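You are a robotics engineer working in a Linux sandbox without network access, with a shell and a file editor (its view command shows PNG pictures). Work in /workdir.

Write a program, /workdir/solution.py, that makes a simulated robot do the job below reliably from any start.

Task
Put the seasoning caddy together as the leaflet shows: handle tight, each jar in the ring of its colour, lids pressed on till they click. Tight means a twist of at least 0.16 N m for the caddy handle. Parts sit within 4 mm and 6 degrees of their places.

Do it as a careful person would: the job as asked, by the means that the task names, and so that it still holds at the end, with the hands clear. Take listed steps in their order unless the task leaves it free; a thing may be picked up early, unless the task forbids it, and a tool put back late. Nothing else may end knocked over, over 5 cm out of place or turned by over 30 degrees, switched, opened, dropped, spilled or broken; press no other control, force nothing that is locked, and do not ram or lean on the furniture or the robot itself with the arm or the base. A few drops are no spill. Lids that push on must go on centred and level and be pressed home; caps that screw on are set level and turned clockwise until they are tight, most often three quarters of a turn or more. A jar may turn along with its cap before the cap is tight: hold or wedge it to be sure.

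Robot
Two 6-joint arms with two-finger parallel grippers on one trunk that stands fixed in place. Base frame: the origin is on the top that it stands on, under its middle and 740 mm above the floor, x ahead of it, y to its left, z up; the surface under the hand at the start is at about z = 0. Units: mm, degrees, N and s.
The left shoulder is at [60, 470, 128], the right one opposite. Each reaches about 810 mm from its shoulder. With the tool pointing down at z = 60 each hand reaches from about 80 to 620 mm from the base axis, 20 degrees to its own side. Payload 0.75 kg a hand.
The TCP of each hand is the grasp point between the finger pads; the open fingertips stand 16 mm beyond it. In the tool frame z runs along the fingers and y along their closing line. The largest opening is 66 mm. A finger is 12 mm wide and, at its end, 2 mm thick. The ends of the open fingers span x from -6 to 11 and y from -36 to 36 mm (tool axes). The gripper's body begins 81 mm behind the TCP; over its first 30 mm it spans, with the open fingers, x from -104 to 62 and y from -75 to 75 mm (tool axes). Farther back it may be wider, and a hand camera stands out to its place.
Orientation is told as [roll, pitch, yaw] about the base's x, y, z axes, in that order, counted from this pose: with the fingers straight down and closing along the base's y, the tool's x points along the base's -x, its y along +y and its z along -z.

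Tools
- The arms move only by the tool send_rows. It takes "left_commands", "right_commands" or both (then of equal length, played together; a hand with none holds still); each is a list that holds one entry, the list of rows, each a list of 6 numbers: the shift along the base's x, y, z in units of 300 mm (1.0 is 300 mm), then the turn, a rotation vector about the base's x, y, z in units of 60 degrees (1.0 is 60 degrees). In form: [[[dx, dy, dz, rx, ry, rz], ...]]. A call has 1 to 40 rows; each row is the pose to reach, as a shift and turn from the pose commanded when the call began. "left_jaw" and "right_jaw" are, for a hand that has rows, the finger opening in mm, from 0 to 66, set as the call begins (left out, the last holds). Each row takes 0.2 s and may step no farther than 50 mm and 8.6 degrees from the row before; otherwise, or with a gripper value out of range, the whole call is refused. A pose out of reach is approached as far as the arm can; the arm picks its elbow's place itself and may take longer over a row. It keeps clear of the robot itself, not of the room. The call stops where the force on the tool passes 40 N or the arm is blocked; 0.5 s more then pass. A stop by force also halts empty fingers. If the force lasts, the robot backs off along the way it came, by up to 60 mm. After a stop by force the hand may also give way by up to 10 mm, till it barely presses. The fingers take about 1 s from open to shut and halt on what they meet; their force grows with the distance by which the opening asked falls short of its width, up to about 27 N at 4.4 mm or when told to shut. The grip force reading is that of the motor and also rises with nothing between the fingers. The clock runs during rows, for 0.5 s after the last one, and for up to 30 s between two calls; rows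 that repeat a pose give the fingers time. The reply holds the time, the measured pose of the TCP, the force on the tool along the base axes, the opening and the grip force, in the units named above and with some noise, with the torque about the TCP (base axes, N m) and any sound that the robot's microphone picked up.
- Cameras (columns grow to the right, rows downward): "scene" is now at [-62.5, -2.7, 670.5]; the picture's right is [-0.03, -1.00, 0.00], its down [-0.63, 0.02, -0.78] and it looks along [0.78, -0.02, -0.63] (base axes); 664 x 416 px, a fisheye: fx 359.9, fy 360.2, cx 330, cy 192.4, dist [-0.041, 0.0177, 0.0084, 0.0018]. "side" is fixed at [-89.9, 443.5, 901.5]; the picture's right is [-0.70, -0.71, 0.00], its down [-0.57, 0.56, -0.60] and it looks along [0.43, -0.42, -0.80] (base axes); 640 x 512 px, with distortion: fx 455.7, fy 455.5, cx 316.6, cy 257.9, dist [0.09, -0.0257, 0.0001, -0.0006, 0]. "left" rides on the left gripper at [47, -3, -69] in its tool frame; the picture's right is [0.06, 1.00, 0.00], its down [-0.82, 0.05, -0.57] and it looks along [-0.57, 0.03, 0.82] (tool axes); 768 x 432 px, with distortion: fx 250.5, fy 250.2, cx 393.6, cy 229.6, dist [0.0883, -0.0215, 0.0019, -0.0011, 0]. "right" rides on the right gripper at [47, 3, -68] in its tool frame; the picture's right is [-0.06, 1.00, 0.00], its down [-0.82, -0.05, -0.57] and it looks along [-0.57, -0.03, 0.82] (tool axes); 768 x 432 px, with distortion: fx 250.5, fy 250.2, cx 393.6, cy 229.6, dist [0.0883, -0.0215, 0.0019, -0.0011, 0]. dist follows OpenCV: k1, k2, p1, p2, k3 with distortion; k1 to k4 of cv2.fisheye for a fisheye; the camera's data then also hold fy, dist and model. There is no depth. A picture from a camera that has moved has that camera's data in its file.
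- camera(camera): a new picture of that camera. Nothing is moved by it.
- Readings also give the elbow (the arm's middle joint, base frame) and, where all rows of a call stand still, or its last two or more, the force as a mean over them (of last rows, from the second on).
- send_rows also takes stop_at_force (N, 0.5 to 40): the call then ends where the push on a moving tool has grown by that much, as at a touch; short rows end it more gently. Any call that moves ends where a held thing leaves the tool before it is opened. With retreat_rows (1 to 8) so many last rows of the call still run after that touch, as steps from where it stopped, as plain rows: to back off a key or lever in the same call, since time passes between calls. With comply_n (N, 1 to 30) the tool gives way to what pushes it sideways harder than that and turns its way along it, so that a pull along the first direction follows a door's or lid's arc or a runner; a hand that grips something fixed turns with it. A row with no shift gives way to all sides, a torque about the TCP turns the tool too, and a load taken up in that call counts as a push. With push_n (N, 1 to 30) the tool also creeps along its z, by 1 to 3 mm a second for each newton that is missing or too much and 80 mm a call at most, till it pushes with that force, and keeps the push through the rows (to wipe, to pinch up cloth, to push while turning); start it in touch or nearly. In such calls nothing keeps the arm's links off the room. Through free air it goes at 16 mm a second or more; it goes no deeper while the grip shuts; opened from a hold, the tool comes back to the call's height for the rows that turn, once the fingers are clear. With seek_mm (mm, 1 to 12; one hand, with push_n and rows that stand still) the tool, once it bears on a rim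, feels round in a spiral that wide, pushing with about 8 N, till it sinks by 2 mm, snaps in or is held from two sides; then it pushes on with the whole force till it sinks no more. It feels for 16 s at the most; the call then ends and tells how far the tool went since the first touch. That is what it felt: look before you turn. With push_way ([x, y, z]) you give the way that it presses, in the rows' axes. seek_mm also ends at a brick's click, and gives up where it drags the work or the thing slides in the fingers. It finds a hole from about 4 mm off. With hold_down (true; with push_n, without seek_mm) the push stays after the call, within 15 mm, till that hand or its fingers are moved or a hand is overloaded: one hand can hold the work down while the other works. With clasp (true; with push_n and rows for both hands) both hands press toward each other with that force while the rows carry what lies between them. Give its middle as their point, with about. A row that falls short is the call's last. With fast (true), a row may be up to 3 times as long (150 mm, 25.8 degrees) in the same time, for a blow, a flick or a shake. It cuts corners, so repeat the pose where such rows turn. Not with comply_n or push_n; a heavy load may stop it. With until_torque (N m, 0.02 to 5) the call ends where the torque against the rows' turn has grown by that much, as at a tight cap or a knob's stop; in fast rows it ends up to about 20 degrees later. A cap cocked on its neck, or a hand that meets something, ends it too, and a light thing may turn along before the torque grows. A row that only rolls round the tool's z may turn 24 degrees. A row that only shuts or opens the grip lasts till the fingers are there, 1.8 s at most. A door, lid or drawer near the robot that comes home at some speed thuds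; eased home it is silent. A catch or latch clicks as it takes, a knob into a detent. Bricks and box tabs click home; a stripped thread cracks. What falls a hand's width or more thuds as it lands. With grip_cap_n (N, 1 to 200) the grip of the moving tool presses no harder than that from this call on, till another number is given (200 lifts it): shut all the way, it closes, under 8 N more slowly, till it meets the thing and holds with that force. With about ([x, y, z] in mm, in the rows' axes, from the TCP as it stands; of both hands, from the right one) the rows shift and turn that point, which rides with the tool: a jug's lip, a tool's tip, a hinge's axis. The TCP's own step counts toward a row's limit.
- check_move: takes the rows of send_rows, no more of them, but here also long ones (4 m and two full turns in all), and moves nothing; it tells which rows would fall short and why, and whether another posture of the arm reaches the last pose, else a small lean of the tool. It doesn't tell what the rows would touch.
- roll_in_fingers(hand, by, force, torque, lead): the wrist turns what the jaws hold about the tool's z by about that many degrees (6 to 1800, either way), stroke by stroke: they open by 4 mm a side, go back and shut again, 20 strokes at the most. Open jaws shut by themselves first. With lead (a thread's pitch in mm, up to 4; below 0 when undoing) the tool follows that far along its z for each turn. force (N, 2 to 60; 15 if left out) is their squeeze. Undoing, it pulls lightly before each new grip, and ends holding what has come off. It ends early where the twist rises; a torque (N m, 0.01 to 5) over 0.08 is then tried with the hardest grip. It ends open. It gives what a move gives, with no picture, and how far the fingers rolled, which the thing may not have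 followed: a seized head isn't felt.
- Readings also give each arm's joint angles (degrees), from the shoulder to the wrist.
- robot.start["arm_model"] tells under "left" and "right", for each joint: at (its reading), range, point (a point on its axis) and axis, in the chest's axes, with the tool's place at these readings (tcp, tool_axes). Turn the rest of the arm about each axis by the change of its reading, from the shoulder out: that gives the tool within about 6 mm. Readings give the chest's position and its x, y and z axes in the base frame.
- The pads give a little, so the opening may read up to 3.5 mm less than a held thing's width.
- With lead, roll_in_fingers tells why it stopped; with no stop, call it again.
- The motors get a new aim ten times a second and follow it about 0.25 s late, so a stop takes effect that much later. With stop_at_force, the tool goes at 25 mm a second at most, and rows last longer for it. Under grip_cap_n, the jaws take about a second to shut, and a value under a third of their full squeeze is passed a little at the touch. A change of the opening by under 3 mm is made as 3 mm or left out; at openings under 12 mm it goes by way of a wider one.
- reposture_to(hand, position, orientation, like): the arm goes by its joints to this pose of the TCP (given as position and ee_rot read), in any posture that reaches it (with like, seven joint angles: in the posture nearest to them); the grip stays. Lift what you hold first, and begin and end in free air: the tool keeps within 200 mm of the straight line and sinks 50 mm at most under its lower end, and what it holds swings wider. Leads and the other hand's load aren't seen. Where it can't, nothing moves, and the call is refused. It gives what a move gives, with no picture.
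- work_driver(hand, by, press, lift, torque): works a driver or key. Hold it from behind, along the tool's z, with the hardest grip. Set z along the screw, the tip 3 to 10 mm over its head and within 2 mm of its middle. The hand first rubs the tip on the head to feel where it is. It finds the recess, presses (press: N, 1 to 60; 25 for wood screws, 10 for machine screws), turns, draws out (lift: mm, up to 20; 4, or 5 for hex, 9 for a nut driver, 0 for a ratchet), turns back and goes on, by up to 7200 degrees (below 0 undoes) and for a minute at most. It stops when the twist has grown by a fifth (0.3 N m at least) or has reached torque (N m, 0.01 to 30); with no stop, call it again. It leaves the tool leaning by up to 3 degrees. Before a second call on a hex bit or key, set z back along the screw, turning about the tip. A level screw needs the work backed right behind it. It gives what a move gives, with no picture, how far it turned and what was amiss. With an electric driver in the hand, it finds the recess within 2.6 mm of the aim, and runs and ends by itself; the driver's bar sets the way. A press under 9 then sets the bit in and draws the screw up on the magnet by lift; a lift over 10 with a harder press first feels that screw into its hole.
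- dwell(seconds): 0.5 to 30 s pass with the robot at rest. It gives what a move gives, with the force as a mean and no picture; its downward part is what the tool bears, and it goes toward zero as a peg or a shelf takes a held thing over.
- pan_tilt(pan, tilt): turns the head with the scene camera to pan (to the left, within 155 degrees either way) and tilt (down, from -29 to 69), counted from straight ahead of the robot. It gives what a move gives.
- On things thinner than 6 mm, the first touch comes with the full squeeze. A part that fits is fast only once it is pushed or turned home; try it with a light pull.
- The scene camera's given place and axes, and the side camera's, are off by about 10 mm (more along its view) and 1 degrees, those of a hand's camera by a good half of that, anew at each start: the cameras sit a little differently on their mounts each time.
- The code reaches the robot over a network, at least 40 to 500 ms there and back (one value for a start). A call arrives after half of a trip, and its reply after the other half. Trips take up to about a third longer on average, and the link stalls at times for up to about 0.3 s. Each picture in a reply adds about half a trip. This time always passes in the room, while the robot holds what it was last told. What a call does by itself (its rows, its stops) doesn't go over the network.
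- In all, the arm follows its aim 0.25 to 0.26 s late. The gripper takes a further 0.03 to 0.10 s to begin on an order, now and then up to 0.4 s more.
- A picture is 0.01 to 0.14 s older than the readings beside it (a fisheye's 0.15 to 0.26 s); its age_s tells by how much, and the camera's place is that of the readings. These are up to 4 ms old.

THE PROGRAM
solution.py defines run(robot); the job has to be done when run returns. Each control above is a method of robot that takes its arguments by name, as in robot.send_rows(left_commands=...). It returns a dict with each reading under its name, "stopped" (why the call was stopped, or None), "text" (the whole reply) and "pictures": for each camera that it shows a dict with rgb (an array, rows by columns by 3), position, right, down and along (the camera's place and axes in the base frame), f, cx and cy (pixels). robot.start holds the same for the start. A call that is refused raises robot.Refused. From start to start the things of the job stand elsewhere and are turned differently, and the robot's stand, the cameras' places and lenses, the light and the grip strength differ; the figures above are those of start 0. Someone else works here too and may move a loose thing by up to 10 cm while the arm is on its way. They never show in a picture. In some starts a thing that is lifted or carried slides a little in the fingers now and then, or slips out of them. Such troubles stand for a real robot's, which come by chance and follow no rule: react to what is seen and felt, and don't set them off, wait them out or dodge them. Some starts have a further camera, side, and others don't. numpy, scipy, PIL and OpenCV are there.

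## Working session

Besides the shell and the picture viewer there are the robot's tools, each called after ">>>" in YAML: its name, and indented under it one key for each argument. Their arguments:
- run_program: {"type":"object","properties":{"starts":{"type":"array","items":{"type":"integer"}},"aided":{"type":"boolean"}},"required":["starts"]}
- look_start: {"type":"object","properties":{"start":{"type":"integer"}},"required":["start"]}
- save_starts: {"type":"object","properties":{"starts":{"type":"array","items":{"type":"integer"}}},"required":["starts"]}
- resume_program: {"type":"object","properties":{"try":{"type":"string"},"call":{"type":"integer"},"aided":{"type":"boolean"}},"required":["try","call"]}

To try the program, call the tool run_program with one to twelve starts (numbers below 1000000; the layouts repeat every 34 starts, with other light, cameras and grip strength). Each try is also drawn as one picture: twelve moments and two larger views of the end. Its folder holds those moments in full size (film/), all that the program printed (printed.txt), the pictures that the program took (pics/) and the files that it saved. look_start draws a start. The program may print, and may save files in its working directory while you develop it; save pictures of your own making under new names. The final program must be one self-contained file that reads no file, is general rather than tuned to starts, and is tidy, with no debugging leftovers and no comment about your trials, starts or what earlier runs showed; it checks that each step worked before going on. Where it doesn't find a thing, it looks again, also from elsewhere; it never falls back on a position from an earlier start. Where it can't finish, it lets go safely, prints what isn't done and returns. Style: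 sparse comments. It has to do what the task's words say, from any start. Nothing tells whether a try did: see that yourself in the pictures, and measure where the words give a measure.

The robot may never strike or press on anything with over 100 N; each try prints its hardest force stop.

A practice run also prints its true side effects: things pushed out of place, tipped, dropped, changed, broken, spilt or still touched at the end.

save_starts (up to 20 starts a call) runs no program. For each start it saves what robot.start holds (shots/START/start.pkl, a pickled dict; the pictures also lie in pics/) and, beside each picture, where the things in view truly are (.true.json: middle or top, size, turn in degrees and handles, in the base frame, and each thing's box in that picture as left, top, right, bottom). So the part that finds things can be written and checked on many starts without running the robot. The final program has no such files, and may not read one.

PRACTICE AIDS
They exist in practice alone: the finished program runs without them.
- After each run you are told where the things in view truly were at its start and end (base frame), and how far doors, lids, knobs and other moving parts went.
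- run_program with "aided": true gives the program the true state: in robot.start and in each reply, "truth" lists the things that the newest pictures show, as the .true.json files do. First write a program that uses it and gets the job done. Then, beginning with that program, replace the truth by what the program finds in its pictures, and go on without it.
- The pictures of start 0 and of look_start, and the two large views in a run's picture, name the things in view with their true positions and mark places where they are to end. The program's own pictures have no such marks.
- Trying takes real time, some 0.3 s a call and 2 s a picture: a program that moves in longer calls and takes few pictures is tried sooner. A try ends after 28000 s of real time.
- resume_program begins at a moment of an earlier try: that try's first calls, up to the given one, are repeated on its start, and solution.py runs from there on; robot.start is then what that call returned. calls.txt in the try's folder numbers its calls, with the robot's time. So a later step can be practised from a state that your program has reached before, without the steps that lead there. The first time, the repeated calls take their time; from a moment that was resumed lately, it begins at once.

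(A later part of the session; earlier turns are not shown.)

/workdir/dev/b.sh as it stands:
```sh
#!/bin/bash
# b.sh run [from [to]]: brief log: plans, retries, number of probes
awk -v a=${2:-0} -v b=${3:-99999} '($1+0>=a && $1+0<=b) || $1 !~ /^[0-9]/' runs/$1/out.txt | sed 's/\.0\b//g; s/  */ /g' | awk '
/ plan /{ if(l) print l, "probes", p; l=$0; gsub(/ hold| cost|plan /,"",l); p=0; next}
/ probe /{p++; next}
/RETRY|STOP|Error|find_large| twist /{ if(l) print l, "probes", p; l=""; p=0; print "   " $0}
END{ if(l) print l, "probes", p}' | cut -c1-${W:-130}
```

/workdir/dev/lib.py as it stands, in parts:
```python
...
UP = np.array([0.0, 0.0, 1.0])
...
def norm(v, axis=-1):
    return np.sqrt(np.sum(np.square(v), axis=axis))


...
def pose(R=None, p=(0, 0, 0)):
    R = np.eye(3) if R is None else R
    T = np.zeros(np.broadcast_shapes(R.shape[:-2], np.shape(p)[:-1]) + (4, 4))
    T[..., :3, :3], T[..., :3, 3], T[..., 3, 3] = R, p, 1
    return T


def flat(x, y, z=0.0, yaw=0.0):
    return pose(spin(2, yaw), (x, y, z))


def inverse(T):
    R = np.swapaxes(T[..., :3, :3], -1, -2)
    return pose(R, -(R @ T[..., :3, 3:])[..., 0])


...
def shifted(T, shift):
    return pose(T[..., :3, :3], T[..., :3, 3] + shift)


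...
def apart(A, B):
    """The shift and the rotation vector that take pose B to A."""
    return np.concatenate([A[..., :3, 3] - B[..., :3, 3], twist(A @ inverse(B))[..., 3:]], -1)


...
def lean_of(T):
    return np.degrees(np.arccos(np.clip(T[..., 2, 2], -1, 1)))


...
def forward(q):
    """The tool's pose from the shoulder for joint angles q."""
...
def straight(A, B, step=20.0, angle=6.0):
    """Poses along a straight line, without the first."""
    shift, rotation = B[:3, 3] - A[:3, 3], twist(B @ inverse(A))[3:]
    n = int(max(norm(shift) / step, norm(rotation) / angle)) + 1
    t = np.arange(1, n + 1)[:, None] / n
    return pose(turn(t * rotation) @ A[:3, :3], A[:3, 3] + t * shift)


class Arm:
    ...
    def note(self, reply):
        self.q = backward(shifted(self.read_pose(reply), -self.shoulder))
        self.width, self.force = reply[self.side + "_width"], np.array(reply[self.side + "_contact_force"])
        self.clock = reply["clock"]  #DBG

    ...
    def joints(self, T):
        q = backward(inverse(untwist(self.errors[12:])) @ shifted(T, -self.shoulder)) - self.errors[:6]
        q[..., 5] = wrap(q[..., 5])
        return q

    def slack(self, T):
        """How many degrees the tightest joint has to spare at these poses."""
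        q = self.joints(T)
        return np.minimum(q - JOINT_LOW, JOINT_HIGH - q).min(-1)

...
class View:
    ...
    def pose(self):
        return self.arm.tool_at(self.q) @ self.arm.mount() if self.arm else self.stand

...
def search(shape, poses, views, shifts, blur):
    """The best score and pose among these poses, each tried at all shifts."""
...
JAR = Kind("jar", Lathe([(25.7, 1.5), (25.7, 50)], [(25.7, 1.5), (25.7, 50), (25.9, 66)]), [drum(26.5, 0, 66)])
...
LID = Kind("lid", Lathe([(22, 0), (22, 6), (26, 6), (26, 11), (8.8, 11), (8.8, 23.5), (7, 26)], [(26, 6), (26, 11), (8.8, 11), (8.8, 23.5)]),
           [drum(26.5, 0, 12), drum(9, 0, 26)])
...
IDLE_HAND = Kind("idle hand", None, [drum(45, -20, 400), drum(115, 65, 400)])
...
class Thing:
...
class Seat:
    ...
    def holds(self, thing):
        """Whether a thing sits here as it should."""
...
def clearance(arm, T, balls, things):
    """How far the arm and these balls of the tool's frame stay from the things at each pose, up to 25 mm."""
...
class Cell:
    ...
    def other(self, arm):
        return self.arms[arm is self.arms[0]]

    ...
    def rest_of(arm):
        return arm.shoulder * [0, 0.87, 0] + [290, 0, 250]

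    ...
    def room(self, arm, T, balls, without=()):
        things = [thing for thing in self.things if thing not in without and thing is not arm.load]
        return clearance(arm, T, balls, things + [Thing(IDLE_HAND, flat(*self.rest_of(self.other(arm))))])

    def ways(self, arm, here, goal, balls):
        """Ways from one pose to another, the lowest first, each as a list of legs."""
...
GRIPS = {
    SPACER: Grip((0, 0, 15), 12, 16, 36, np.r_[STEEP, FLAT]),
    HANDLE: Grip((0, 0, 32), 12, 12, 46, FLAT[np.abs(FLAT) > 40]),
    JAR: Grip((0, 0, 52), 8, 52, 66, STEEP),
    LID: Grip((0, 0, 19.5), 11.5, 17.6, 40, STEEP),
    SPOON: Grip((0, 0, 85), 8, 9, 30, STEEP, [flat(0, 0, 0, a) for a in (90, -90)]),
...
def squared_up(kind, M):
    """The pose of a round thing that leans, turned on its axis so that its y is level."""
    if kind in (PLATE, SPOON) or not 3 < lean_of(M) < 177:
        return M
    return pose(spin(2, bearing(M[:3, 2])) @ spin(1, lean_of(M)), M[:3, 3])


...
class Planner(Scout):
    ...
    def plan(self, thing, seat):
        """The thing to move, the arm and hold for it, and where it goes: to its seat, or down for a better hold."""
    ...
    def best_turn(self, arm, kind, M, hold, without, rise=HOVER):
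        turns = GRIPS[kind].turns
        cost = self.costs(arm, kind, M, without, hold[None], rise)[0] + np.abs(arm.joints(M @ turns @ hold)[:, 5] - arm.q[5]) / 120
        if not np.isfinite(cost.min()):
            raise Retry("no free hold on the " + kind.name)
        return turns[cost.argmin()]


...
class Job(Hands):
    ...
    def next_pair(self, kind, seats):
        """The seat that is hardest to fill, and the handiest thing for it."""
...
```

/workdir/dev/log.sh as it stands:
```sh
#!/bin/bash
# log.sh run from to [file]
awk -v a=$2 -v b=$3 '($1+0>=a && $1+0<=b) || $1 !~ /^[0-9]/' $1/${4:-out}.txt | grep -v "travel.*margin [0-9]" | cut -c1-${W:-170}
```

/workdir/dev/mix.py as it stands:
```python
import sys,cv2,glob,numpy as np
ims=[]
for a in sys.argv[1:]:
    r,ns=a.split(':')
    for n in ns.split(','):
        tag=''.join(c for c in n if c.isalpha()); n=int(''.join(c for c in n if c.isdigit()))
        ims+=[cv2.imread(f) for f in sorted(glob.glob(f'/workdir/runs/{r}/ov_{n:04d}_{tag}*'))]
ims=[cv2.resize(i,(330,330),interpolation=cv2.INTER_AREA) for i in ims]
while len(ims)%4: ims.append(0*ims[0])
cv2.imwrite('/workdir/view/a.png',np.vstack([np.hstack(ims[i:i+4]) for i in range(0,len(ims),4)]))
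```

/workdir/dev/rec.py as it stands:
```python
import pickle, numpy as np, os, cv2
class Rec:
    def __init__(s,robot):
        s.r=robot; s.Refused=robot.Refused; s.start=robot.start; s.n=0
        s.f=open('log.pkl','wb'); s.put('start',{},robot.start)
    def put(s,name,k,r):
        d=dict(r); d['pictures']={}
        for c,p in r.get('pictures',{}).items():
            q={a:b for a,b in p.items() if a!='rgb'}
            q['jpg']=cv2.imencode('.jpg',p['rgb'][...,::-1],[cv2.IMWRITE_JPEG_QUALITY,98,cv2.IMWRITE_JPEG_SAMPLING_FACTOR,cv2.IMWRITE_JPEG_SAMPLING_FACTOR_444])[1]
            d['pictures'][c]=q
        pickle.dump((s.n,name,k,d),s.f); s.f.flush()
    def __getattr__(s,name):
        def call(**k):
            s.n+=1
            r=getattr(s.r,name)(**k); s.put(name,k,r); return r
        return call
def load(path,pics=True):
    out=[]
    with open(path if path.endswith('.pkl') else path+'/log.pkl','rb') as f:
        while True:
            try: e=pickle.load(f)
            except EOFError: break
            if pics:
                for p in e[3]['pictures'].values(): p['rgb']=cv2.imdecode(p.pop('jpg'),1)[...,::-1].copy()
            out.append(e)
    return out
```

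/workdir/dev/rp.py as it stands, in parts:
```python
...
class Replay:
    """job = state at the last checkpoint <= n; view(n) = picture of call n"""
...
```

View /workdir/view/a.png

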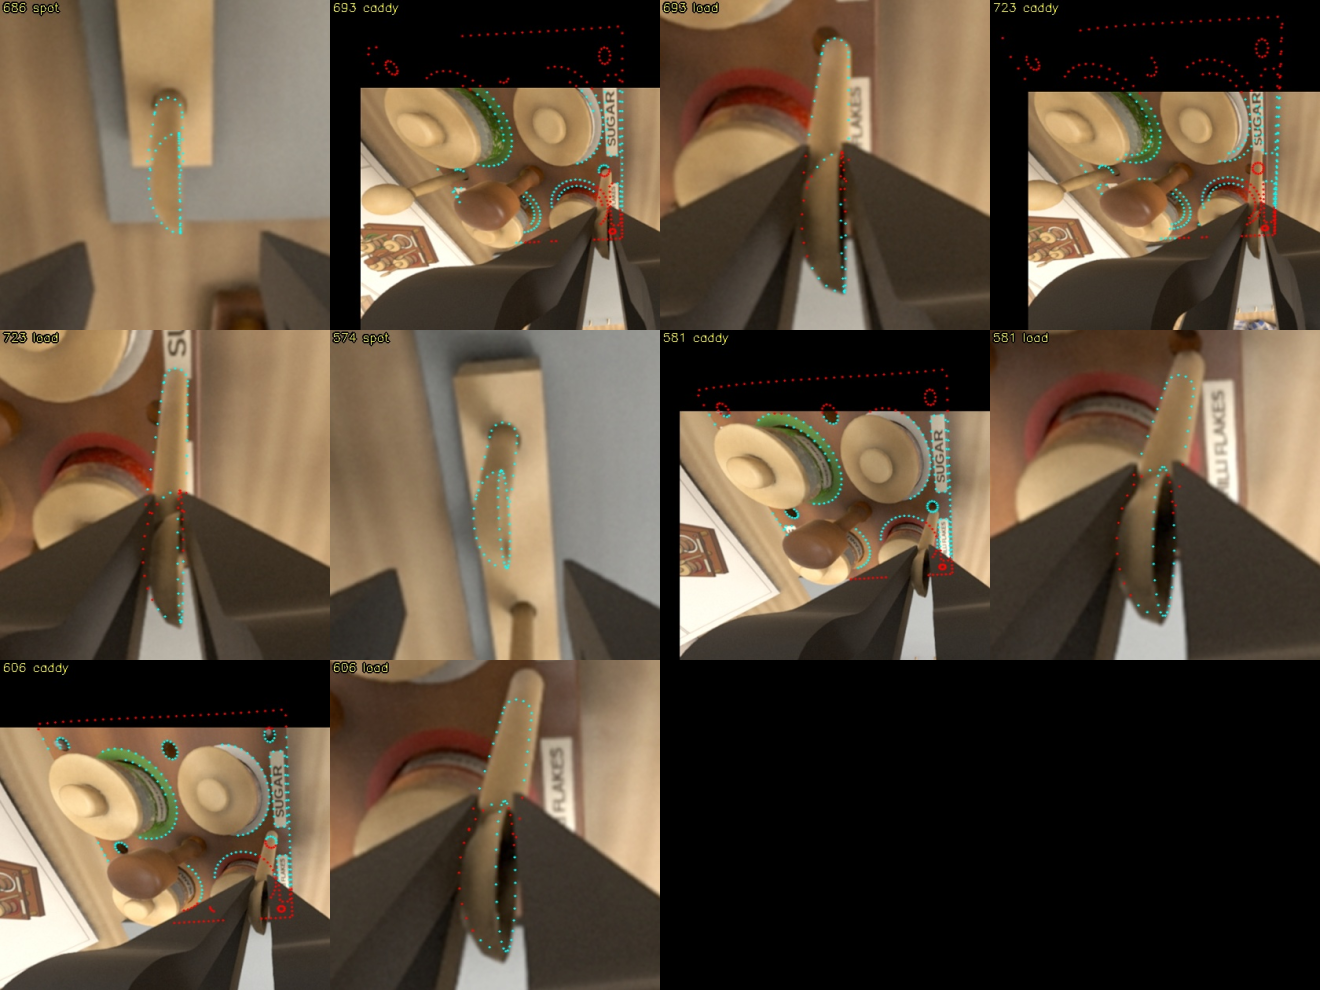

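```bash
cd /workdir && echo == 4; dev/b.sh 025_start4 | tail -14; echo == 8; dev/b.sh 025_start8 | awk '/ jar /{f=1} f' | head -30;  echo == 0; dev/b.sh 025_start0 | awk '/ spoon /{f=1} f' | head -30; grep -h "DONE spoon\|spot spoon" runs/025_start0/out.txt | cut -c1-120
```

```text
== 4
387 jar [443 -75.5 38.7] 15.79 right 2 0.86 0.00 0.00 to [247 72.4 17.9] 0.00 True probes 1
412 jar [425 -438 37.8] 18.40 right 3 0.44 0.03 0.00 to [327 -15.4 17.7] 0.00 True probes 1
434 jar [354 -223 42.9] 0.01 right 4 0.00 0.00 0.00 to [243 -11.5 17.8] 0.00 True probes 0
   436 RETRY the jar is not where it was thought to be
444 jar [288 -225 42.5] 0.01 right 3 1.28 1.14 0.00 to [243 -11.5 17.8] 0.00 True probes 1
466 lid [140 87.9 13.7] 0.01 right 4 0.00 0.00 0.00 to [326 -15 80.8] 0.00 True probes 0
   475 RETRY no free way for the hand
   475 RETRY no free way for the hand
   475 RETRY no free way for the hand
   475 RETRY no free way for the hand
   475 RETRY no free way for the hand
   475 RETRY no free way for the hand
   475 RETRY no free way for the hand
   475 RETRY no free way for the hand
== 8
393 jar [339 -256 42.6] 0.02 right 4 12.00 0.00 0.00 to [125 0 0] 0.00 False probes 1
412 jar [477 -233 32.4] 0.01 right 0 6.92 0.00 0.00 to [250 121 17.8] 0.00 True probes 0
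   421 RETRY no free way for the hand
430 jar [261 -120 43.3] 0.00 left 1 2.53 1.00 0.00 to [250 121 17.8] 0.00 True probes 1
453 jar [294 -418 31.9] 0.01 right 3 1.28 1.00 0.00 to [327 31.1 17.8] 0.00 True probes 1
478 jar [340 -174 42.8] 0.02 right 4 1.00 1.00 0.00 to [243 37.3 17.8] 0.00 True probes 1
503 jar [124 -1.8 33.5] 0.00 left 4 0.00 0.00 0.00 to [334 115 18.2] 0.00 True probes 1
526 lid [452 14.3 13.4] 0.02 left 3 0.68 0.54 0.00 to [250 121 80.9] 0.00 True probes 1
549 lid [193 -180 21.4] 28.86 right 0 2.26 0.01 0.00 to [333 115 81] 0.00 True probes 1
   581 RETRY a move was refused: row 1 steps farther than a row can; nothing moved
   582 RETRY the hand was stopped: stopped in row 27 (right hand): the force on the tool passed its limit at 43 N (the readings ar
   583 RETRY the hand was stopped: stopped in row 4 (right hand): the force on the tool passed its limit at 42 N (the readings are
   584 RETRY the hand was stopped: stopped in row 4 (right hand): the force on the tool passed its limit at 47 N (the readings are
   585 RETRY the hand was stopped: stopped in row 4 (right hand): the force on the tool passed its limit at 41 N (the readings are
   586 RETRY the hand was stopped: stopped in row 4 (right hand): the force on the tool passed its limit at 43 N (the readings are
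   587 RETRY the hand was stopped: stopped in row 4 (right hand): the force on the tool passed its limit at 46 N (the readings are
   588 RETRY the hand was stopped: stopped in row 4 (right hand): the force on the tool passed its limit at 47 N (the readings are
== 0
597 spoon [418 -416 65] 0.24 right 13 12.00 0.00 0.00 to [251 -3.2 17.9] 0.00 False probes 1
619 spoon [416 -278 65] 0.59 right 5 0.28 0.00 0.14 to [396 -33.1 17.9] 0.00 True probes 1
644 spoon [416 -208 65.1] 0.21 right 4 16.75 0.00 0.00 to [308 -90.4 17.6] 0.00 False probes 1
669 spoon [309 -90.8 73] 0.81 left 0 4.62 0.00 0.00 to [339 54.5 18] 0.00 True probes 1
692 spoon [416 -349 65.3] 1.28 right 4 0.01 0.01 0.00 to [308 -90.3 17.5] 0.00 True probes 1
599   spot spoon 0.25 [-0.8 -0.5 0 -0.4 0.8 -1.3] T[-2.0 3.5 0] tilt 1/0 yaw -25.3
619   spot spoon 0.46 [-0.6 -0.6 0 -0.4 0.2 3.5] T[-5.3 0 -0.1] tilt 0/1 yaw 2.7
621   spot spoon 0.30 [1.0 1.5 0 0.7 -0.7 0] T[-3.3 2.8 0] tilt 1/0 yaw 0.1
644   spot spoon 0.34 [-0.2 -1.1 0 -0.2 -0.1 0.5] T[-4.7 0.9 -0.4] tilt 0/0 yaw 0.7
644 DONE spoon [-0.2 -1.1 0] 811.40 988.40
644 DONE spoon [0 -0.6 0.4] 811.40 988.40
646   spot spoon 0.27 [0.2 1.4 0 0.1 0 -0.4] T[-3.4 2.8 0.1] tilt 0/0 yaw -1.3
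669   spot spoon 0.39 [1.4 -0.3 0 0.1 -0.8 -1.0] T[-4.1 0.2 0] tilt 1/0 yaw 0.2
672   spot spoon 0.60 [-0.8 -0.2 0 -0.5 0.4 -0.1] T[-4.5 0.5 0] tilt 1/0 yaw 0.1
692   spot spoon 0.59 [-0.4 -0.7 0 -0.1 0.2 -1.1] T[-5.5 0.8 -0.5] tilt 0/0 yaw 0.1
692 DONE spoon [-0.4 -0.7 0] 1066.40 1034.00
695   spot spoon 0.34 [1.0 -0.4 0 -0.3 -0.6 -0.3] T[-3.2 1.0 0.2] tilt 1/0 yaw -0.1
716   spot spoon 0.55 [-0.6 0.1 0 0.2 0.6 0.6] T[-4.7 0.9 -0.4] tilt 0/0 yaw -0.2
716 DONE spoon [-0.6 0.1 0] 1071.80 1104.70
```

```bash
cd /workdir && grep "seated spoon" runs/025_start0/out.txt | cut -c1-100; python3 - <<'E'
import json,glob
for s in (0,1,2,3,5,7,11,20,30):
    f=glob.glob(f'shots/{s}/pics/*scene*.true.json') or glob.glob(f'shots/{s}/*scene*.true.json')
    t=json.load(open(f[0])); t=t['things'] if isinstance(t,dict) else t
    print(s,[(x['name'],x.get('yaw')) for x in t if 'spoon' in x['name'] or 'rack' in x['name']])
E
python3 dev/mix.py 025_start0:599,606l,605l,607l,619,621,644,646
```

```text
74 seated spoon 0.46 [0.8 2.0 0 0 -0.3 156]
74 seated spoon 0.61 [-1.4 -1.8 0.3 -1.0 0.7 0.1]
74 seated spoon 0.56 [-1.0 0.4 0 0.3 0.5 -0.1]
74 seated spoon 0.59 [-0.1 -0.2 0.1 0.2 -0.1 -1.1]
0 [('seasoning spoon', -90.0), ('seasoning spoon', -90.0), ('seasoning spoon', -90.0), ('seasoning spoon', -90.0)]
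1 [('seasoning spoon', -90.0), ('seasoning spoon', -90.0), ('seasoning spoon', -90.0), ('seasoning spoon', -90.0)]
2 [('seasoning spoon', -90.0), ('seasoning spoon', -90.0), ('seasoning spoon', -90.0), ('seasoning spoon', -90.0)]
3 [('seasoning spoon', -90.0), ('seasoning spoon', -90.0), ('seasoning spoon', -90.0), ('seasoning spoon', -90.0)]
5 [('seasoning spoon', -90.0), ('seasoning spoon', -90.0), ('seasoning spoon', -90.0), ('seasoning spoon', -90.0)]
7 [('seasoning spoon', -90.0), ('seasoning spoon', -90.0), ('seasoning spoon', -90.0), ('seasoning spoon', -90.0)]
11 [('seasoning spoon', -90.0), ('seasoning spoon', -90.0), ('seasoning spoon', -90.0), ('seasoning spoon', -90.0)]
20 [('seasoning spoon', -90.0), ('seasoning spoon', -90.0), ('seasoning spoon', -90.0), ('seasoning spoon', -90.0)]
30 [('seasoning spoon', -90.0), ('seasoning spoon', -90.0), ('seasoning spoon', -90.0), ('seasoning spoon', -90.0)]
```

View /workdir/view/a.png

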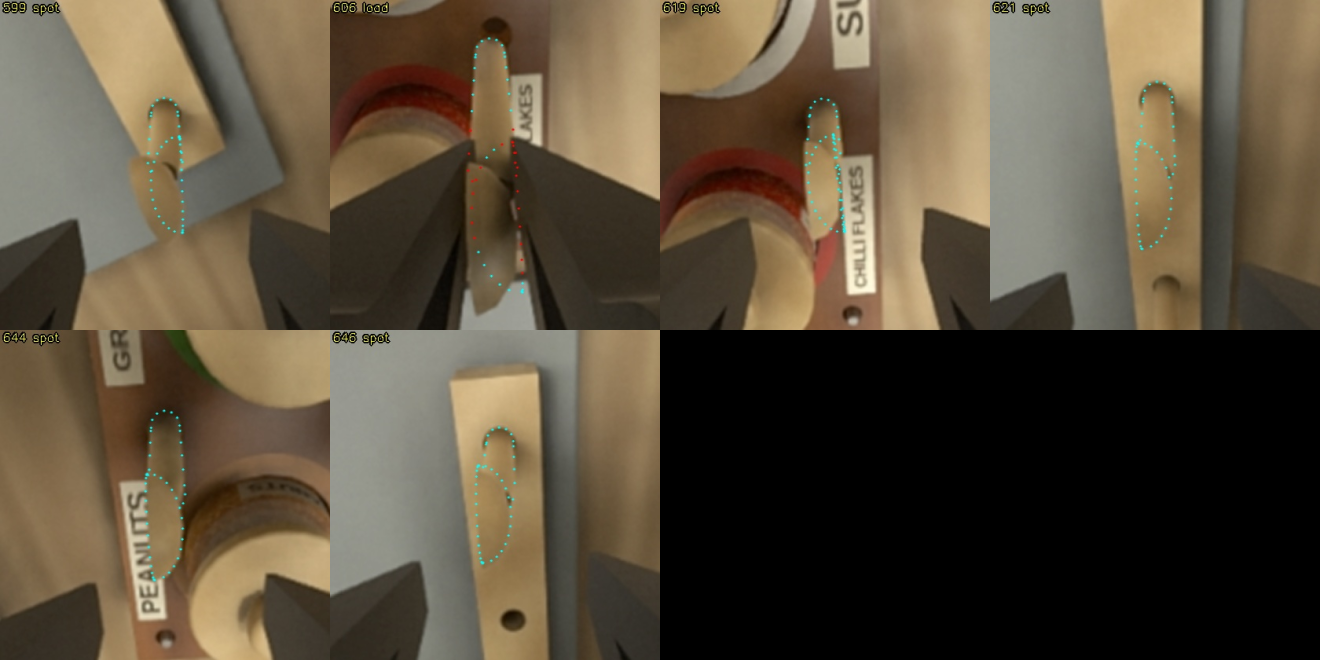

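```bash
cd /workdir && W=150 dev/log.sh runs/025_start8 549 582 | sed 's/\.0\b//g; s/  */ /g' | grep -v "arrive"; awk '$1>=574 && $1<=583' runs/025_start8/arm.txt | sed 's/\.0\b//g; s/  */ /g' | cut -c1-220;  W=150 dev/log.sh runs/025_start8 412 430 | sed 's/\.0\b//g; s/  */ /g' | grep -v "arrive\|sink"; W=150 dev/log.sh runs/025_start4 466 475 | sed 's/\.0\b//g; s/  */ /g' | head -9
```

```text
549 plan lid [193 -180 21.4] 28.86 right hold 0 cost 2.26 0.01 0.00 to [333 115 81] 0.00 True
552 spot lid 0.67 [-0.2 0.1 0.5 0.2 0.5 0.7] T[-54.7 -300 -69.1] tilt 28/0
556 closed 17.40 [0.2 -0.4 1.4 0.3 0.1 -0.2]
559 load 17.40 0.83 51 [1.1 0.5 0 0.2 1.2 1] 0.70 62 [2.8 -0.1 0.3 -0.2 -5.6 -1.1] T[83.2 -7.5 26.6] tilt 1/0
559 caddy 0.74 89 [0.5 0.2 0.2 0 0 0.1] 0.74 89 [0.5 0.1 0.2 0 0 0.1] T[2 1.2 0.2] tilt 0/0 yaw -0.2
564 sink 4.00 3.53 [1.1 4.1 2.3] [0 0.8]
565 sink 0.50 0.31 [2.3 5.8 2.6] [0.3 0.5]
566 sink -3.00 0.09 [1.9 7.3 6.5] [0.7 1.6]
566 probe [0 0] [0.4 0.6 -3.2]
567 press [327 112 108] [1.7 8.7 7.8]
568 press [328 112 108] [1.2 5.4 10.3]
569 press [328 112 108] [0.6 2.8 11.4]
570 press [329 112 108] [0.9 2.8 12.4]
571 press [329 112 108] [0.5 2 13.5]
572 press [329 112 108] [0.6 1.1 15.4]
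573 press [330 112 108] [-1.7 -1.8 16.5]
574 press [330 112 107] [-2.3 -1.9 17.6]
575 press [330 112 108] [-3.8 -7.6 18.5]
576 press [330 112 108] [-4.5 -8 20.5]
577 press [330 112 108] [-3.9 -5.2 21.6]
578 press [330 113 108] [-4.6 -8.2 23.8]
579 press [331 114 108] [-5.3 -8.1 24.8]
580 press [331 114 108] [-7.5 -14 26.7]
580 snap [-7.5 -14 26.7]
581 RETRY a move was refused: row 1 steps farther than a row can; nothing moved
582 RETRY the hand was stopped: stopped in row 27 (right hand): the force on the tool passed its limit at 43 N (the readings are from after the stop);
574 right 2 learn 0.00 miss [2 2.8 26.8 2.3 -1.2 0] dq [0.2 -19.3 -7.4 -3.9 1.5 0.1] q [71 43.9 51.6 -20.6 56.7 -143] F [-2.3 -1.9 17.6] w 17.40 
575 right 2 learn 0.00 miss [2.3 2.9 29.9 2.4 -1.2 -0.2] dq [0.1 -20.4 -10.9 -3.9 5.3 0.9] q [71 43.9 51.6 -20.7 56.6 -143] F [-3.8 -7.6 18.5] w 17.40 
576 right 2 learn 0.00 miss [2.9 2.7 33 2.5 -1.2 -0.2] dq [-0.6 -22.7 -12.2 -2.7 7.2 -1] q [71 43.8 51.8 -20.7 56.4 -143] F [-4.5 -8 20.5] w 17.40 
577 right 2 learn 0.00 miss [2.4 3.2 36 2.8 -1.5 -0.3] dq [0.7 -26 -10.4 -6 5.8 2.9] q [71 43.6 52.3 -21.1 55.8 -143] F [-3.9 -5.2 21.6] w 17.40 
578 right 2 learn 0.00 miss [3.4 3.1 39.1 2.9 -1.6 -0.2] dq [-0.1 -27.4 -13.5 -5.3 8.9 -0.7] q [71 43.6 52.3 -21.1 55.6 -143] F [-4.6 -8.2 23.8] w 17.40 
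579 right 2 learn 0.00 miss [3.5 4.1 42.2 3.2 -1.8 -0.5] dq [0.6 -28.1 -17.1 -7.1 10.9 2.8] q [71.1 43.6 52.3 -21.4 55.4 -142] F [-5.3 -8.1 24.8] w 17.40 
580 right 2 learn 0.00 miss [4.3 4 45 3.2 -1.9 -0.5] dq [0.1 -29.5 -19.5 -7.2 13.9 0.9] q [71.1 43.6 52.4 -21.5 55.3 -142] F [-7.5 -14 26.7] w 17.40 
582 right 27 learn 1.00 miss [7.1 10.8 39.5 4 -1.5 0.7] dq [-5.7 -41.8 -18.5 -6 15.7 -20.4] q [92.8 6.4 117 -42.7 43.9 -91.3] F [1.1 -2.5 0.7] w 17.40 stopped in row 27 (right hand): the force on the tool passed its limi
583 right 4 learn 1.00 miss [7 11.5 39.3 4.3 -1.7 0.1] dq [-3.5 -39.5 -19.8 -11.7 18.1 -8.5] q [93 6.6 117 -43.3 44.2 -90.2] F [-1 -0.7 1.3] w 17.40 stopped in row 4 (right hand): the force on the tool passed its limit a
412 spot jar 0.65 [-0.7 -1.8 0.5 0 0 0] T[0.3 1.2 0.5] tilt 0/0
412 plan jar [477 -233 32.4] 0.01 right hold 0 cost 6.92 0.00 0.00 to [250 121 17.8] 0.00 True
414 spot jar 0.62 [-0.6 0.7 0.3 0 0 0] T[-0.9 0.4 -0.3] tilt 0/0
420 closed 51.20 [1.4 -0.7 0.8 0.2 0.2 -0.1]
421 travel right [245 119 129] margin -14.42
421 RETRY no free way for the hand
421 travel right [264 -117 89.4] margin -4.67
423 load 51.20 0.55 97 [1 0.6 -1.6 0 -0.5 -0.2] 0.36 98 [-2.2 -0.6 1.9 0.7 4.9 4.5] T[-1 1.1 1.1] tilt 1/1
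426 probe [0 0] [0.7 0.4 1.6]
430 spot jar 0.63 [0.8 -0.1 0.3 0 0 0] T[-0.2 0.9 0.3] tilt 0/0
430 plan jar [261 -120 43.3] 0.00 left hold 1 cost 2.53 1.00 0.00 to [250 121 17.8] 0.00 True
466 spot jar 0.74 [-0.8 0 0 0 0 0] T[-5.6 -2.7 -0.2] tilt 0/0
466 DONE jar [-0.8 0 0] 558.60 711.80
466 plan lid [140 87.9 13.7] 0.01 right hold 4 cost 0.00 0.00 0.00 to [326 -15 80.8] 0.00 True
468 spot lid 0.58 [0.2 0.1 0.2 0 0 0] T[-204 220 -9.2] tilt 0/0
470 arrive [2.5 -0.4 -0.6] 2.53
471 arrive [-0.2 -1.9 -5.1] 1.93
472 arrive [0.1 0.6 1.4] 0.61
474 closed 17.30 [-0.3 -0.1 -0.3 0.3 0.2 -0.2]
475 travel right [323 -14 138] margin -10.58
```

```bash
cd /workdir && cat > dev/t68.py <<'E'
import sys; sys.path.insert(0,'/workdir/dev')
from rp import *
def why(job,arm,goal):
    here,balls=arm.tool,job.balls(arm,arm.width)
    print('here',here[:3,3].round(),'q',arm.q.round(),'goal q',arm.joints(goal).round(),'ends',job.room(arm,np.array([here,goal]),balls).round(1))
    ends=job.room(arm,np.array([here,goal]),balls)
    for legs in job.ways(arm,here,goal,balls):
        path=np.concatenate([[here]]+legs); sl=arm.slack(path[1:]).min()
        path=np.concatenate([straight(A,B,12) for A,B in zip(path,path[1:])])
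        wanted=[min(end,10)-2.5+0.2*(norm(path[:,:2,3]-T[:2,3])+norm(apart(path,T)[:,3:])) for end,T in zip(ends,(here,goal))]
        m=job.room(arm,path,balls)-np.minimum(np.minimum(*wanted),18); i=m.argmin()
        ts=[t for t in job.things if t is not arm.load]+[Thing(IDLE_HAND,flat(*job.rest_of(job.other(arm))))]
        w=min(ts,key=lambda t:clearance(arm,path[i:i+1],balls,[t])[0])
        print('slack %.1f m %.1f at'%(sl,m[i]),path[i,:3,3].round(),i,len(path),w.name,'lean %.0f'%lean_of(path@arm.grip).max(),'up',legs[0][-1][:3,3].round(),'over',legs[-2][-1][:3,3].round() if len(legs)>1 else '')
for run,n,m,kind in (('025_start4',466,474,LID),('025_start8',412,420,JAR)):
    R=Replay(run,n); job=R.job; seats=job.kept[kind]
    thing,seat=job.next_pair(kind,[s for s in seats if not s.thing]); thing,side,c,seat=job.plan(thing,seat)
    arm=job.arms[side]; arm.note(R.log[m][2]); hold=GRIPS[kind].holds[c]
    thing.pose=squared_up(kind,thing.pose); P=thing.pose@GRIPS[kind].turns; T=shifted(arm.tool,-50*UP); P=P[np.argmin(norm(apart(P@hold,T)[:,3:]))]
    arm.load,arm.grip=thing,inverse(hold)
    t=job.best_turn(arm,kind,seat.pose,inverse(arm.grip),[thing],seat.entry+25)
    why(job,arm,shifted(seat.pose@t@inverse(arm.grip),(seat.entry+22)*UP))
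E
python3 dev/t68.py
```

```text
here [137.  88.  32.] q [  82.   49.   50.    3.   79. -100.] goal q [  59.   37.   52.    3.   90. -104.] ends [ 1.  19.6]
slack 3.2 m -32.4 at [283.  20. 138.] 26 33 handle lean 0 up [137.  88. 137.] over [324. -14. 137.]
slack 22.8 m -39.7 at [127.  19. 137.] 14 41 trunk lean 0 up [127.  19. 137.] over [289. -75. 137.]
slack 24.1 m -50.8 at [123. -11. 107.] 14 52 trunk lean 0 up [118. -51. 137.] over [ 254. -135.  137.]
slack 3.3 m -28.5 at [255.  33. 163.] 26 38 handle lean 0 up [135.  78. 162.] over [324. -14. 162.]
slack 22.7 m -45.4 at [126.   9. 162.] 17 47 trunk lean 0 up [126.   9. 162.] over [289. -75. 162.]
slack 23.8 m -50.8 at [123. -11. 119.] 15 52 trunk lean 0 up [116. -60. 162.] over [ 254. -135.  162.]
slack 1.7 m -4.7 at [280.  14. 188.] 32 44 handle lean 0 up [134.  68. 187.] over [324. -14. 187.]
slack 22.6 m -49.0 at [124.  -1. 187.] 20 47 trunk lean 0 up [124.  -1. 187.] over [289. -75. 187.]
slack 24.3 m -50.8 at [123. -11. 129.] 14 58 trunk lean 0 up [115. -70. 187.] over [ 254. -135.  187.]
slack 1.1 m -13.7 at [132.  53. 217.] 20 50 trunk lean 0 up [132.  53. 217.] over [324. -14. 217.]
slack 22.7 m -48.4 at [125.   1. 186.] 19 51 trunk lean 0 up [122. -16. 217.] over [289. -75. 217.]
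slack 23.6 m -50.9 at [123. -10. 137.] 16 64 trunk lean 0 up [113. -85. 217.] over [ 254. -135.  217.]
slack 2.3 m -30.6 at [129.  29. 257.] 26 62 trunk lean 0 up [129.  29. 257.] over [311. -36. 257.]
slack 22.5 m -48.2 at [125.   2. 182.] 19 64 trunk lean 0 up [119. -41. 257.] over [276. -96. 257.]
slack 23.8 m -50.8 at [123. -11. 148.] 16 69 trunk lean 0 up [ 110. -105.  257.] over [ 241. -157.  257.]
slack 3.7 m -44.4 at [124.  -1. 297.] 32 74 trunk lean 0 up [124.  -1. 297.] over [296. -62. 297.]
slack 16.6 m -50.0 at [124.  -4. 187.] 20 76 trunk lean 0 up [115. -70. 297.] over [ 261. -122.  297.]
slack 19.3 m -51.0 at [123.  -8. 165.] 17 79 trunk lean 0 up [ 110. -105.  297.] over [ 226. -183.  297.]
here [ 481. -235.   57.] q [ 24.  48.  52.  14. 103.  41.] goal q [  82.   45.   44.  -29.   73. -119.] ends [-0.4 10.7]
slack 4.5 m -31.7 at [271. 100. 136.] 67 74 handle lean 26 up [ 481. -235.  143.] over [244. 118. 143.]
slack 6.0 m -25.5 at [ 385. -151.  118.] 35 80 jar lean 0 up [ 420. -269.  143.] over [223.  52. 143.]
slack 18.4 m -33.5 at [ 328. -178.  118.] 47 92 jar lean 0 up [ 359. -303.  143.] over [202. -15. 143.]
slack 0.6 m -28.6 at [313.  65. 152.] 64 80 handle lean 27 up [ 476. -237.  168.] over [244. 118. 168.]
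slack 2.0 m -19.9 at [ 406. -227.  155.] 23 86 spoon lean 0 up [ 415. -271.  168.] over [223.  52. 168.]
slack 14.5 m -18.6 at [ 414. -272.  115.] 10 101 spoon lean 0 up [ 354. -305.  168.] over [202. -15. 168.]
slack -0.3 m -29.0 at [270.  94. 186.] 72 83 handle lean 27 up [ 463. -244.  193.] over [243. 114. 193.]
slack -0.2 m -13.9 at [ 420. -269.  162.] 13 92 spoon lean 0 up [ 402. -279.  193.] over [222.  47. 193.]
slack 11.4 m -17.2 at [ 417. -270.  119.] 10 104 spoon lean 0 up [ 341. -313.  193.] over [201. -20. 193.]
slack -0.8 m -9.5 at [279.  75. 214.] 76 91 handle lean 27 up [ 441. -257.  223.] over [240. 104. 223.]
slack 6.9 m -14.7 at [ 414. -272.  167.] 15 101 spoon lean 10 up [ 380. -291.  223.] over [219.  37. 223.]
slack 8.0 m -16.6 at [ 415. -271.  125.] 10 110 spoon lean 0 up [ 319. -325.  223.] over [198. -30. 223.]
slack -1.1 m -7.1 at [ 453. -250.  126.] 8 104 spoon lean 19 up [ 398. -281.  263.] over [232.  80. 263.]
slack 4.1 m -15.1 at [ 414. -272.  153.] 13 113 spoon lean 10 up [ 337. -315.  263.] over [211.  13. 263.]
slack 1.7 m -14.9 at [ 409. -275.  144.] 13 119 spoon lean 0 up [ 311. -330.  263.] over [190. -53. 263.]
slack -0.9 m -17.4 at [ 412. -273.  159.] 14 119 spoon lean 18 up [ 315. -327.  303.] over [225.  56. 303.]
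slack -0.7 m -16.0 at [ 410. -274.  159.] 14 122 spoon lean 18 up [ 311. -330.  303.] over [204. -10. 303.]
slack -0.8 m -16.0 at [ 410. -274.  159.] 14 129 spoon lean 10 up [ 311. -330.  303.] over [186. -68. 303.]
```

```bash
cd /workdir && grep -H "left the tool" runs/0[12]*/out.txt | cut -c1-95; grep -il "slip\|slid" runs/0[12]*/printed.txt runs/0[12]*/calls.txt; python3 - <<'E'
import sys,glob,re; sys.path.insert(0,'dev')
from rec import load
import collections
C=collections.Counter()
for r in sorted(glob.glob('runs/02[2-5]_*')):
    for m,name,k,rep in load(r,False):
        t=rep.get('text','') if isinstance(rep,dict) else ''
        for h in re.findall(r'heard[^\n]*',t):
            if 'snap' not in h: print(r[5:],m,h[:80])
E
```

```text
runs/024_start1/out.txt:328 RETRY the hand was stopped: stopped in row 3 (right hand): the held
runs/024_start12/out.txt:1163 RETRY the hand was stopped: stopped in row 3 (right hand): the he
runs/024_start3/out.txt:205 RETRY the hand was stopped: stopped in row 5 (left hand): the held 
runs/024_start3/out.txt:1448 RETRY the hand was stopped: stopped in row 3 (right hand): the hel
runs/024_start8/out.txt:445 RETRY the hand was stopped: stopped in row 3 (left hand): the held 
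runs/025_start1/out.txt:205 RETRY the hand was stopped: stopped in row 5 (left hand): the held 
runs/025_start1/out.txt:737 RETRY the hand was stopped: stopped in row 2 (right hand): the held
runs/025_start12/out.txt:449 RETRY the hand was stopped: stopped in row 5 (right hand): the hel
runs/025_start3/out.txt:153 RETRY the hand was stopped: stopped in row 5 (left hand): the held 
runs/025_start3/out.txt:741 RETRY the hand was stopped: stopped in row 5 (right hand): the held
runs/025_start31/out.txt:324 RETRY the hand was stopped: stopped in row 3 (left hand): the held
runs/024_start3/printed.txt
025_start3 741 heard: thud
```

```bash
cd /workdir && for a in "025_start1 197 222" "025_start12 440 462" "025_start3 144 166"; do set -- $a; echo == $1; W=130 dev/log.sh runs/$1 $2 $3 | sed 's/\.0\b//g; s/  */ /g' | grep -v "arrive\|sink\|caddy"; done; python3 - <<'E'
import sys,glob,re; sys.path.insert(0,'dev')
from rec import load
for r,n,s in (('025_start1',205,'left'),('025_start12',449,'right'),('025_start3',153,'left'),('024_start3',205,'left'),('025_start3',741,'right')):
    L={m:(name,k,rep) for m,name,k,rep in load('runs/'+r,False)}
    print(r,L[n-1][2].get(s+'_position'),L[n][2][s+'_position'],L[n][2][s+'_width'],L[n][2]['clock']-L[n-1][2].get('clock',0))
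print(L[n][2]['text'][:600])
E
```

```text
== 025_start1
200 spot plate 0.61 [-0.4 -0.4 0.2 0 0 0] T[2.2 -2.4 -0.1] tilt 0/0 yaw -0
204 closed 29.00 [-0.6 0.2 0.5 0 0.1 -0.1]
205 RETRY the hand was stopped: stopped in row 5 (left hand): the held thing left the tool; the commanded pose is now the measured
207 RETRY the plate has slipped out of the fingers
216 find_large plate 0.81 [-0.6 0.5 0 0 0 0.5]
216 plan plate [369 120 22.9] 0.01 left hold 51 cost 2.13 1.00 0.00 to [314 -118 49.3] 0.00 True
221 spot plate 0.64 [-0.4 0.1 0.1 0 0 -0.1] T[2.1 -2.7 0] tilt 0/0 yaw -0.7
== 025_start12
441 spot jar 0.81 [0 1.1 0 0 0 0] T[1.2 -2.7 -0.4] tilt 0/0
441 DONE jar [0 1.1 0] 378.00 668.30
441 plan jar [366 -358 42.9] 0.02 right hold 4 cost 0.00 0.00 0.00 to [341 -3.8 17.6] 0.00 True
443 spot jar 0.59 [-0.5 0.2 0.4 0 0 0] T[-1.5 -3.5 0.3] tilt 0/0
448 closed 51.20 [1 -0.5 0.5 0.1 0.2 0.4]
449 RETRY the hand was stopped: stopped in row 5 (right hand): the held thing left the tool; the commanded pose is now the measure
451 RETRY the jar has slipped out of the fingers
459 found jar orange 0.66 [363 -359 43.1] 0.01
459 plan jar [325 -531 31.2] 0.00 right hold 3 cost 1.28 1.14 0.00 to [341 -87.8 17.6] 0.00 True
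461 spot jar 0.54 [0.1 0.6 0.2 0 0 0] T[-3.5 -3.2 -1.6] tilt 0/0
== 025_start3
144 spot spacer 0.61 [-0.3 0.5 0 0 0 0] T[2.5 -1.7 0.4] tilt 0/0
144 DONE spacer [-0.3 0.5 0] 273.00 123.90
144 plan spacer [499 297 13.2] 0.01 left hold 4 cost 0.00 0.00 0.00 to [227 -63.7 18.3] 0.00 True
146 spot spacer 0.64 [-0.1 -0.3 0.2 0 0 0] T[3.6 -4.1 0.3] tilt 0/0
151 closed 14.40 [0.9 1.1 0.8 -0.1 0.1 -0.4]
153 RETRY the hand was stopped: stopped in row 5 (left hand): the held thing left the tool; the commanded pose is now the measured
155 RETRY the spacer has slipped out of the fingers
163 found spacer None 0.78 [529 277 8.6] 89.40
163 plan spacer [529 277 8.6] 89.40 left hold 14 cost 17.37 1.12 0.00 to [227 -63.7 18.3] 0.00 True
165 spot spacer 0.93 [0.7 0.2 0.3 -0.2 -0.3 -0.1] T[3.7 -4.5 0.8] tilt 90/90
025_start1 [323.5, 113.9, 41.6] [323.0, 113.4, 90.0] 0.0 2.1000000000000227
025_start12 [368.5, -352.4, 70.1] [369.4, -352.3, 119.7] 0.0 1.8999999999999773
025_start3 [496.9, 301.7, 73.0] [488.1, 257.4, 113.9] 0.0 2.0
024_start3 [472.6, 320.5, 23.6] [472.3, 319.5, 73.4] 0.0 2.0
025_start3 [241.4, 21.1, 177.6] [240.2, 21.6, 179.1] 0.0 1.2999999999999545
clock: 1134.1
left_position: [283.5, 417.1, 251.1]
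left_ee_rot: [2.4, -0.8, 40.0]
left_contact_force: [-0.9, 0.2, 0.0]
left_wrist_torque: [0.01, 0.0, -0.01]
left_width: 46.4
left_finger_force: 0.1
left_joint angles: [15.1, -23.4, 0.0, 108.9, -2.0, 96.0, 54.8]
left_elbow: [-2.0, 487.0, 427.1]
right_position: [240.2, 21.6, 179.1]
right_ee_rot: [9.8, -44.1, 72.3]
right_contact_force: [0.6, 0.3, 3.1]
right_wrist_torque: [-0.06, 0.08, 0.03]
right_width: 0.0
right_finger_force: 20.6
right_joint angles: [64.0, 9.0, 0.0, 99.5, 29.9, 32.4, -32.1]
right_elbow: [106.2, -374.9, 415.1]
right joints allow a
```

```bash
cd /workdir && cat > dev/t69.py <<'E'
import sys,glob,re; sys.path.insert(0,'/workdir/dev')
from lib import *
def vec(s): return np.array([float(x) for x in s.split()])
D=[]
for r in sorted(glob.glob('runs/02[45]_*')):
    P={int(l.split()[0]) for l in open(r+'/out.txt') if '   press' in l}
    for l in open(r+'/arm.txt'):
        if int(l.split()[0]) in P:
            m=re.search(r'dq \[(.*?)\] q \[(.*?)\] F \[(.*?)\]',l); D.append(np.r_[vec(m[1])/10,vec(m[2]),vec(m[3])])
D=np.array(D); dq,q,F=D[:,:6],D[:,6:12],D[:,12:]
J=np.stack([(forward(q+0.01*e)-forward(q))[:,:3,3]/0.01 for e in np.eye(6)],2)
tau=np.einsum('nij,ni->nj',J,F)
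for i in range(5):
    A=np.c_[tau[:,i],np.ones(len(q))]; c=np.linalg.lstsq(A,dq[:,i],rcond=None)[0]; print(i,c.round(4),np.std(dq[:,i]-A@c).round(2),np.std(dq[:,i]).round(2))
S=[]
for r in sorted(glob.glob('runs/02[45]_*')):
    k=0
    for l in open(r+'/out.txt'):
        if ' press' in l: k+=1
        if ' snap' in l: print(r[5:],k,l.split('snap')[1].strip(),end='; '); k=0
E
python3 dev/t69.py
```

```text
0 [ 0.0066 -0.002 ] 0.07 0.09
1 [0.0094 0.0703] 0.23 0.61
2 [0.0097 0.1862] 0.32 0.45
3 [0.0175 0.0007] 0.11 0.13
4 [0.0321 0.2756] 0.39 0.48
024_start3 10 [-3.3 -6.0 23.2]; 024_start3 7 [-0.6 -3.0 16.8]; 024_start3 4 [0.7 0.5 16.4]; 024_start3 3 [0.7 1.6 15.8]; 024_start5 5 [-2.2 -4.0 19.4]; 024_start5 3 [-0.7 -2.3 18.3]; 024_start5 7 [-0.7 -3.0 20.7]; 024_start5 3 [-1.4 -4.0 20.0]; 025_start0 9 [-2.1 2.6 24.4]; 025_start0 9 [-0.5 -2.2 20.8]; 025_start0 4 [-0.3 0 18.3]; 025_start0 5 [-0.9 -1.7 20.1]; 025_start1 3 [-1.5 -1.6 17.3]; 025_start1 1 [-0.4 -3.4 11.2]; 025_start1 4 [-0.9 -1.1 19.8]; 025_start1 3 [-1.3 -2.2 17.7]; 025_start12 5 [-0.5 -1.1 18.4]; 025_start12 2 [-0.4 0.3 14.7]; 025_start12 5 [0.4 0.9 18.0]; 025_start12 7 [-0.9 -4.7 22.7]; 025_start3 11 [-0.9 -3.3 21.8]; 025_start3 7 [-0.3 0.7 17.6]; 025_start3 2 [1.9 3.0 13.9]; 025_start3 2 [3.4 3.6 16.5]; 025_start8 4 [-2.7 4.1 21.4]; 025_start8 14 [-7.5 -14.0 26.7]; 
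```

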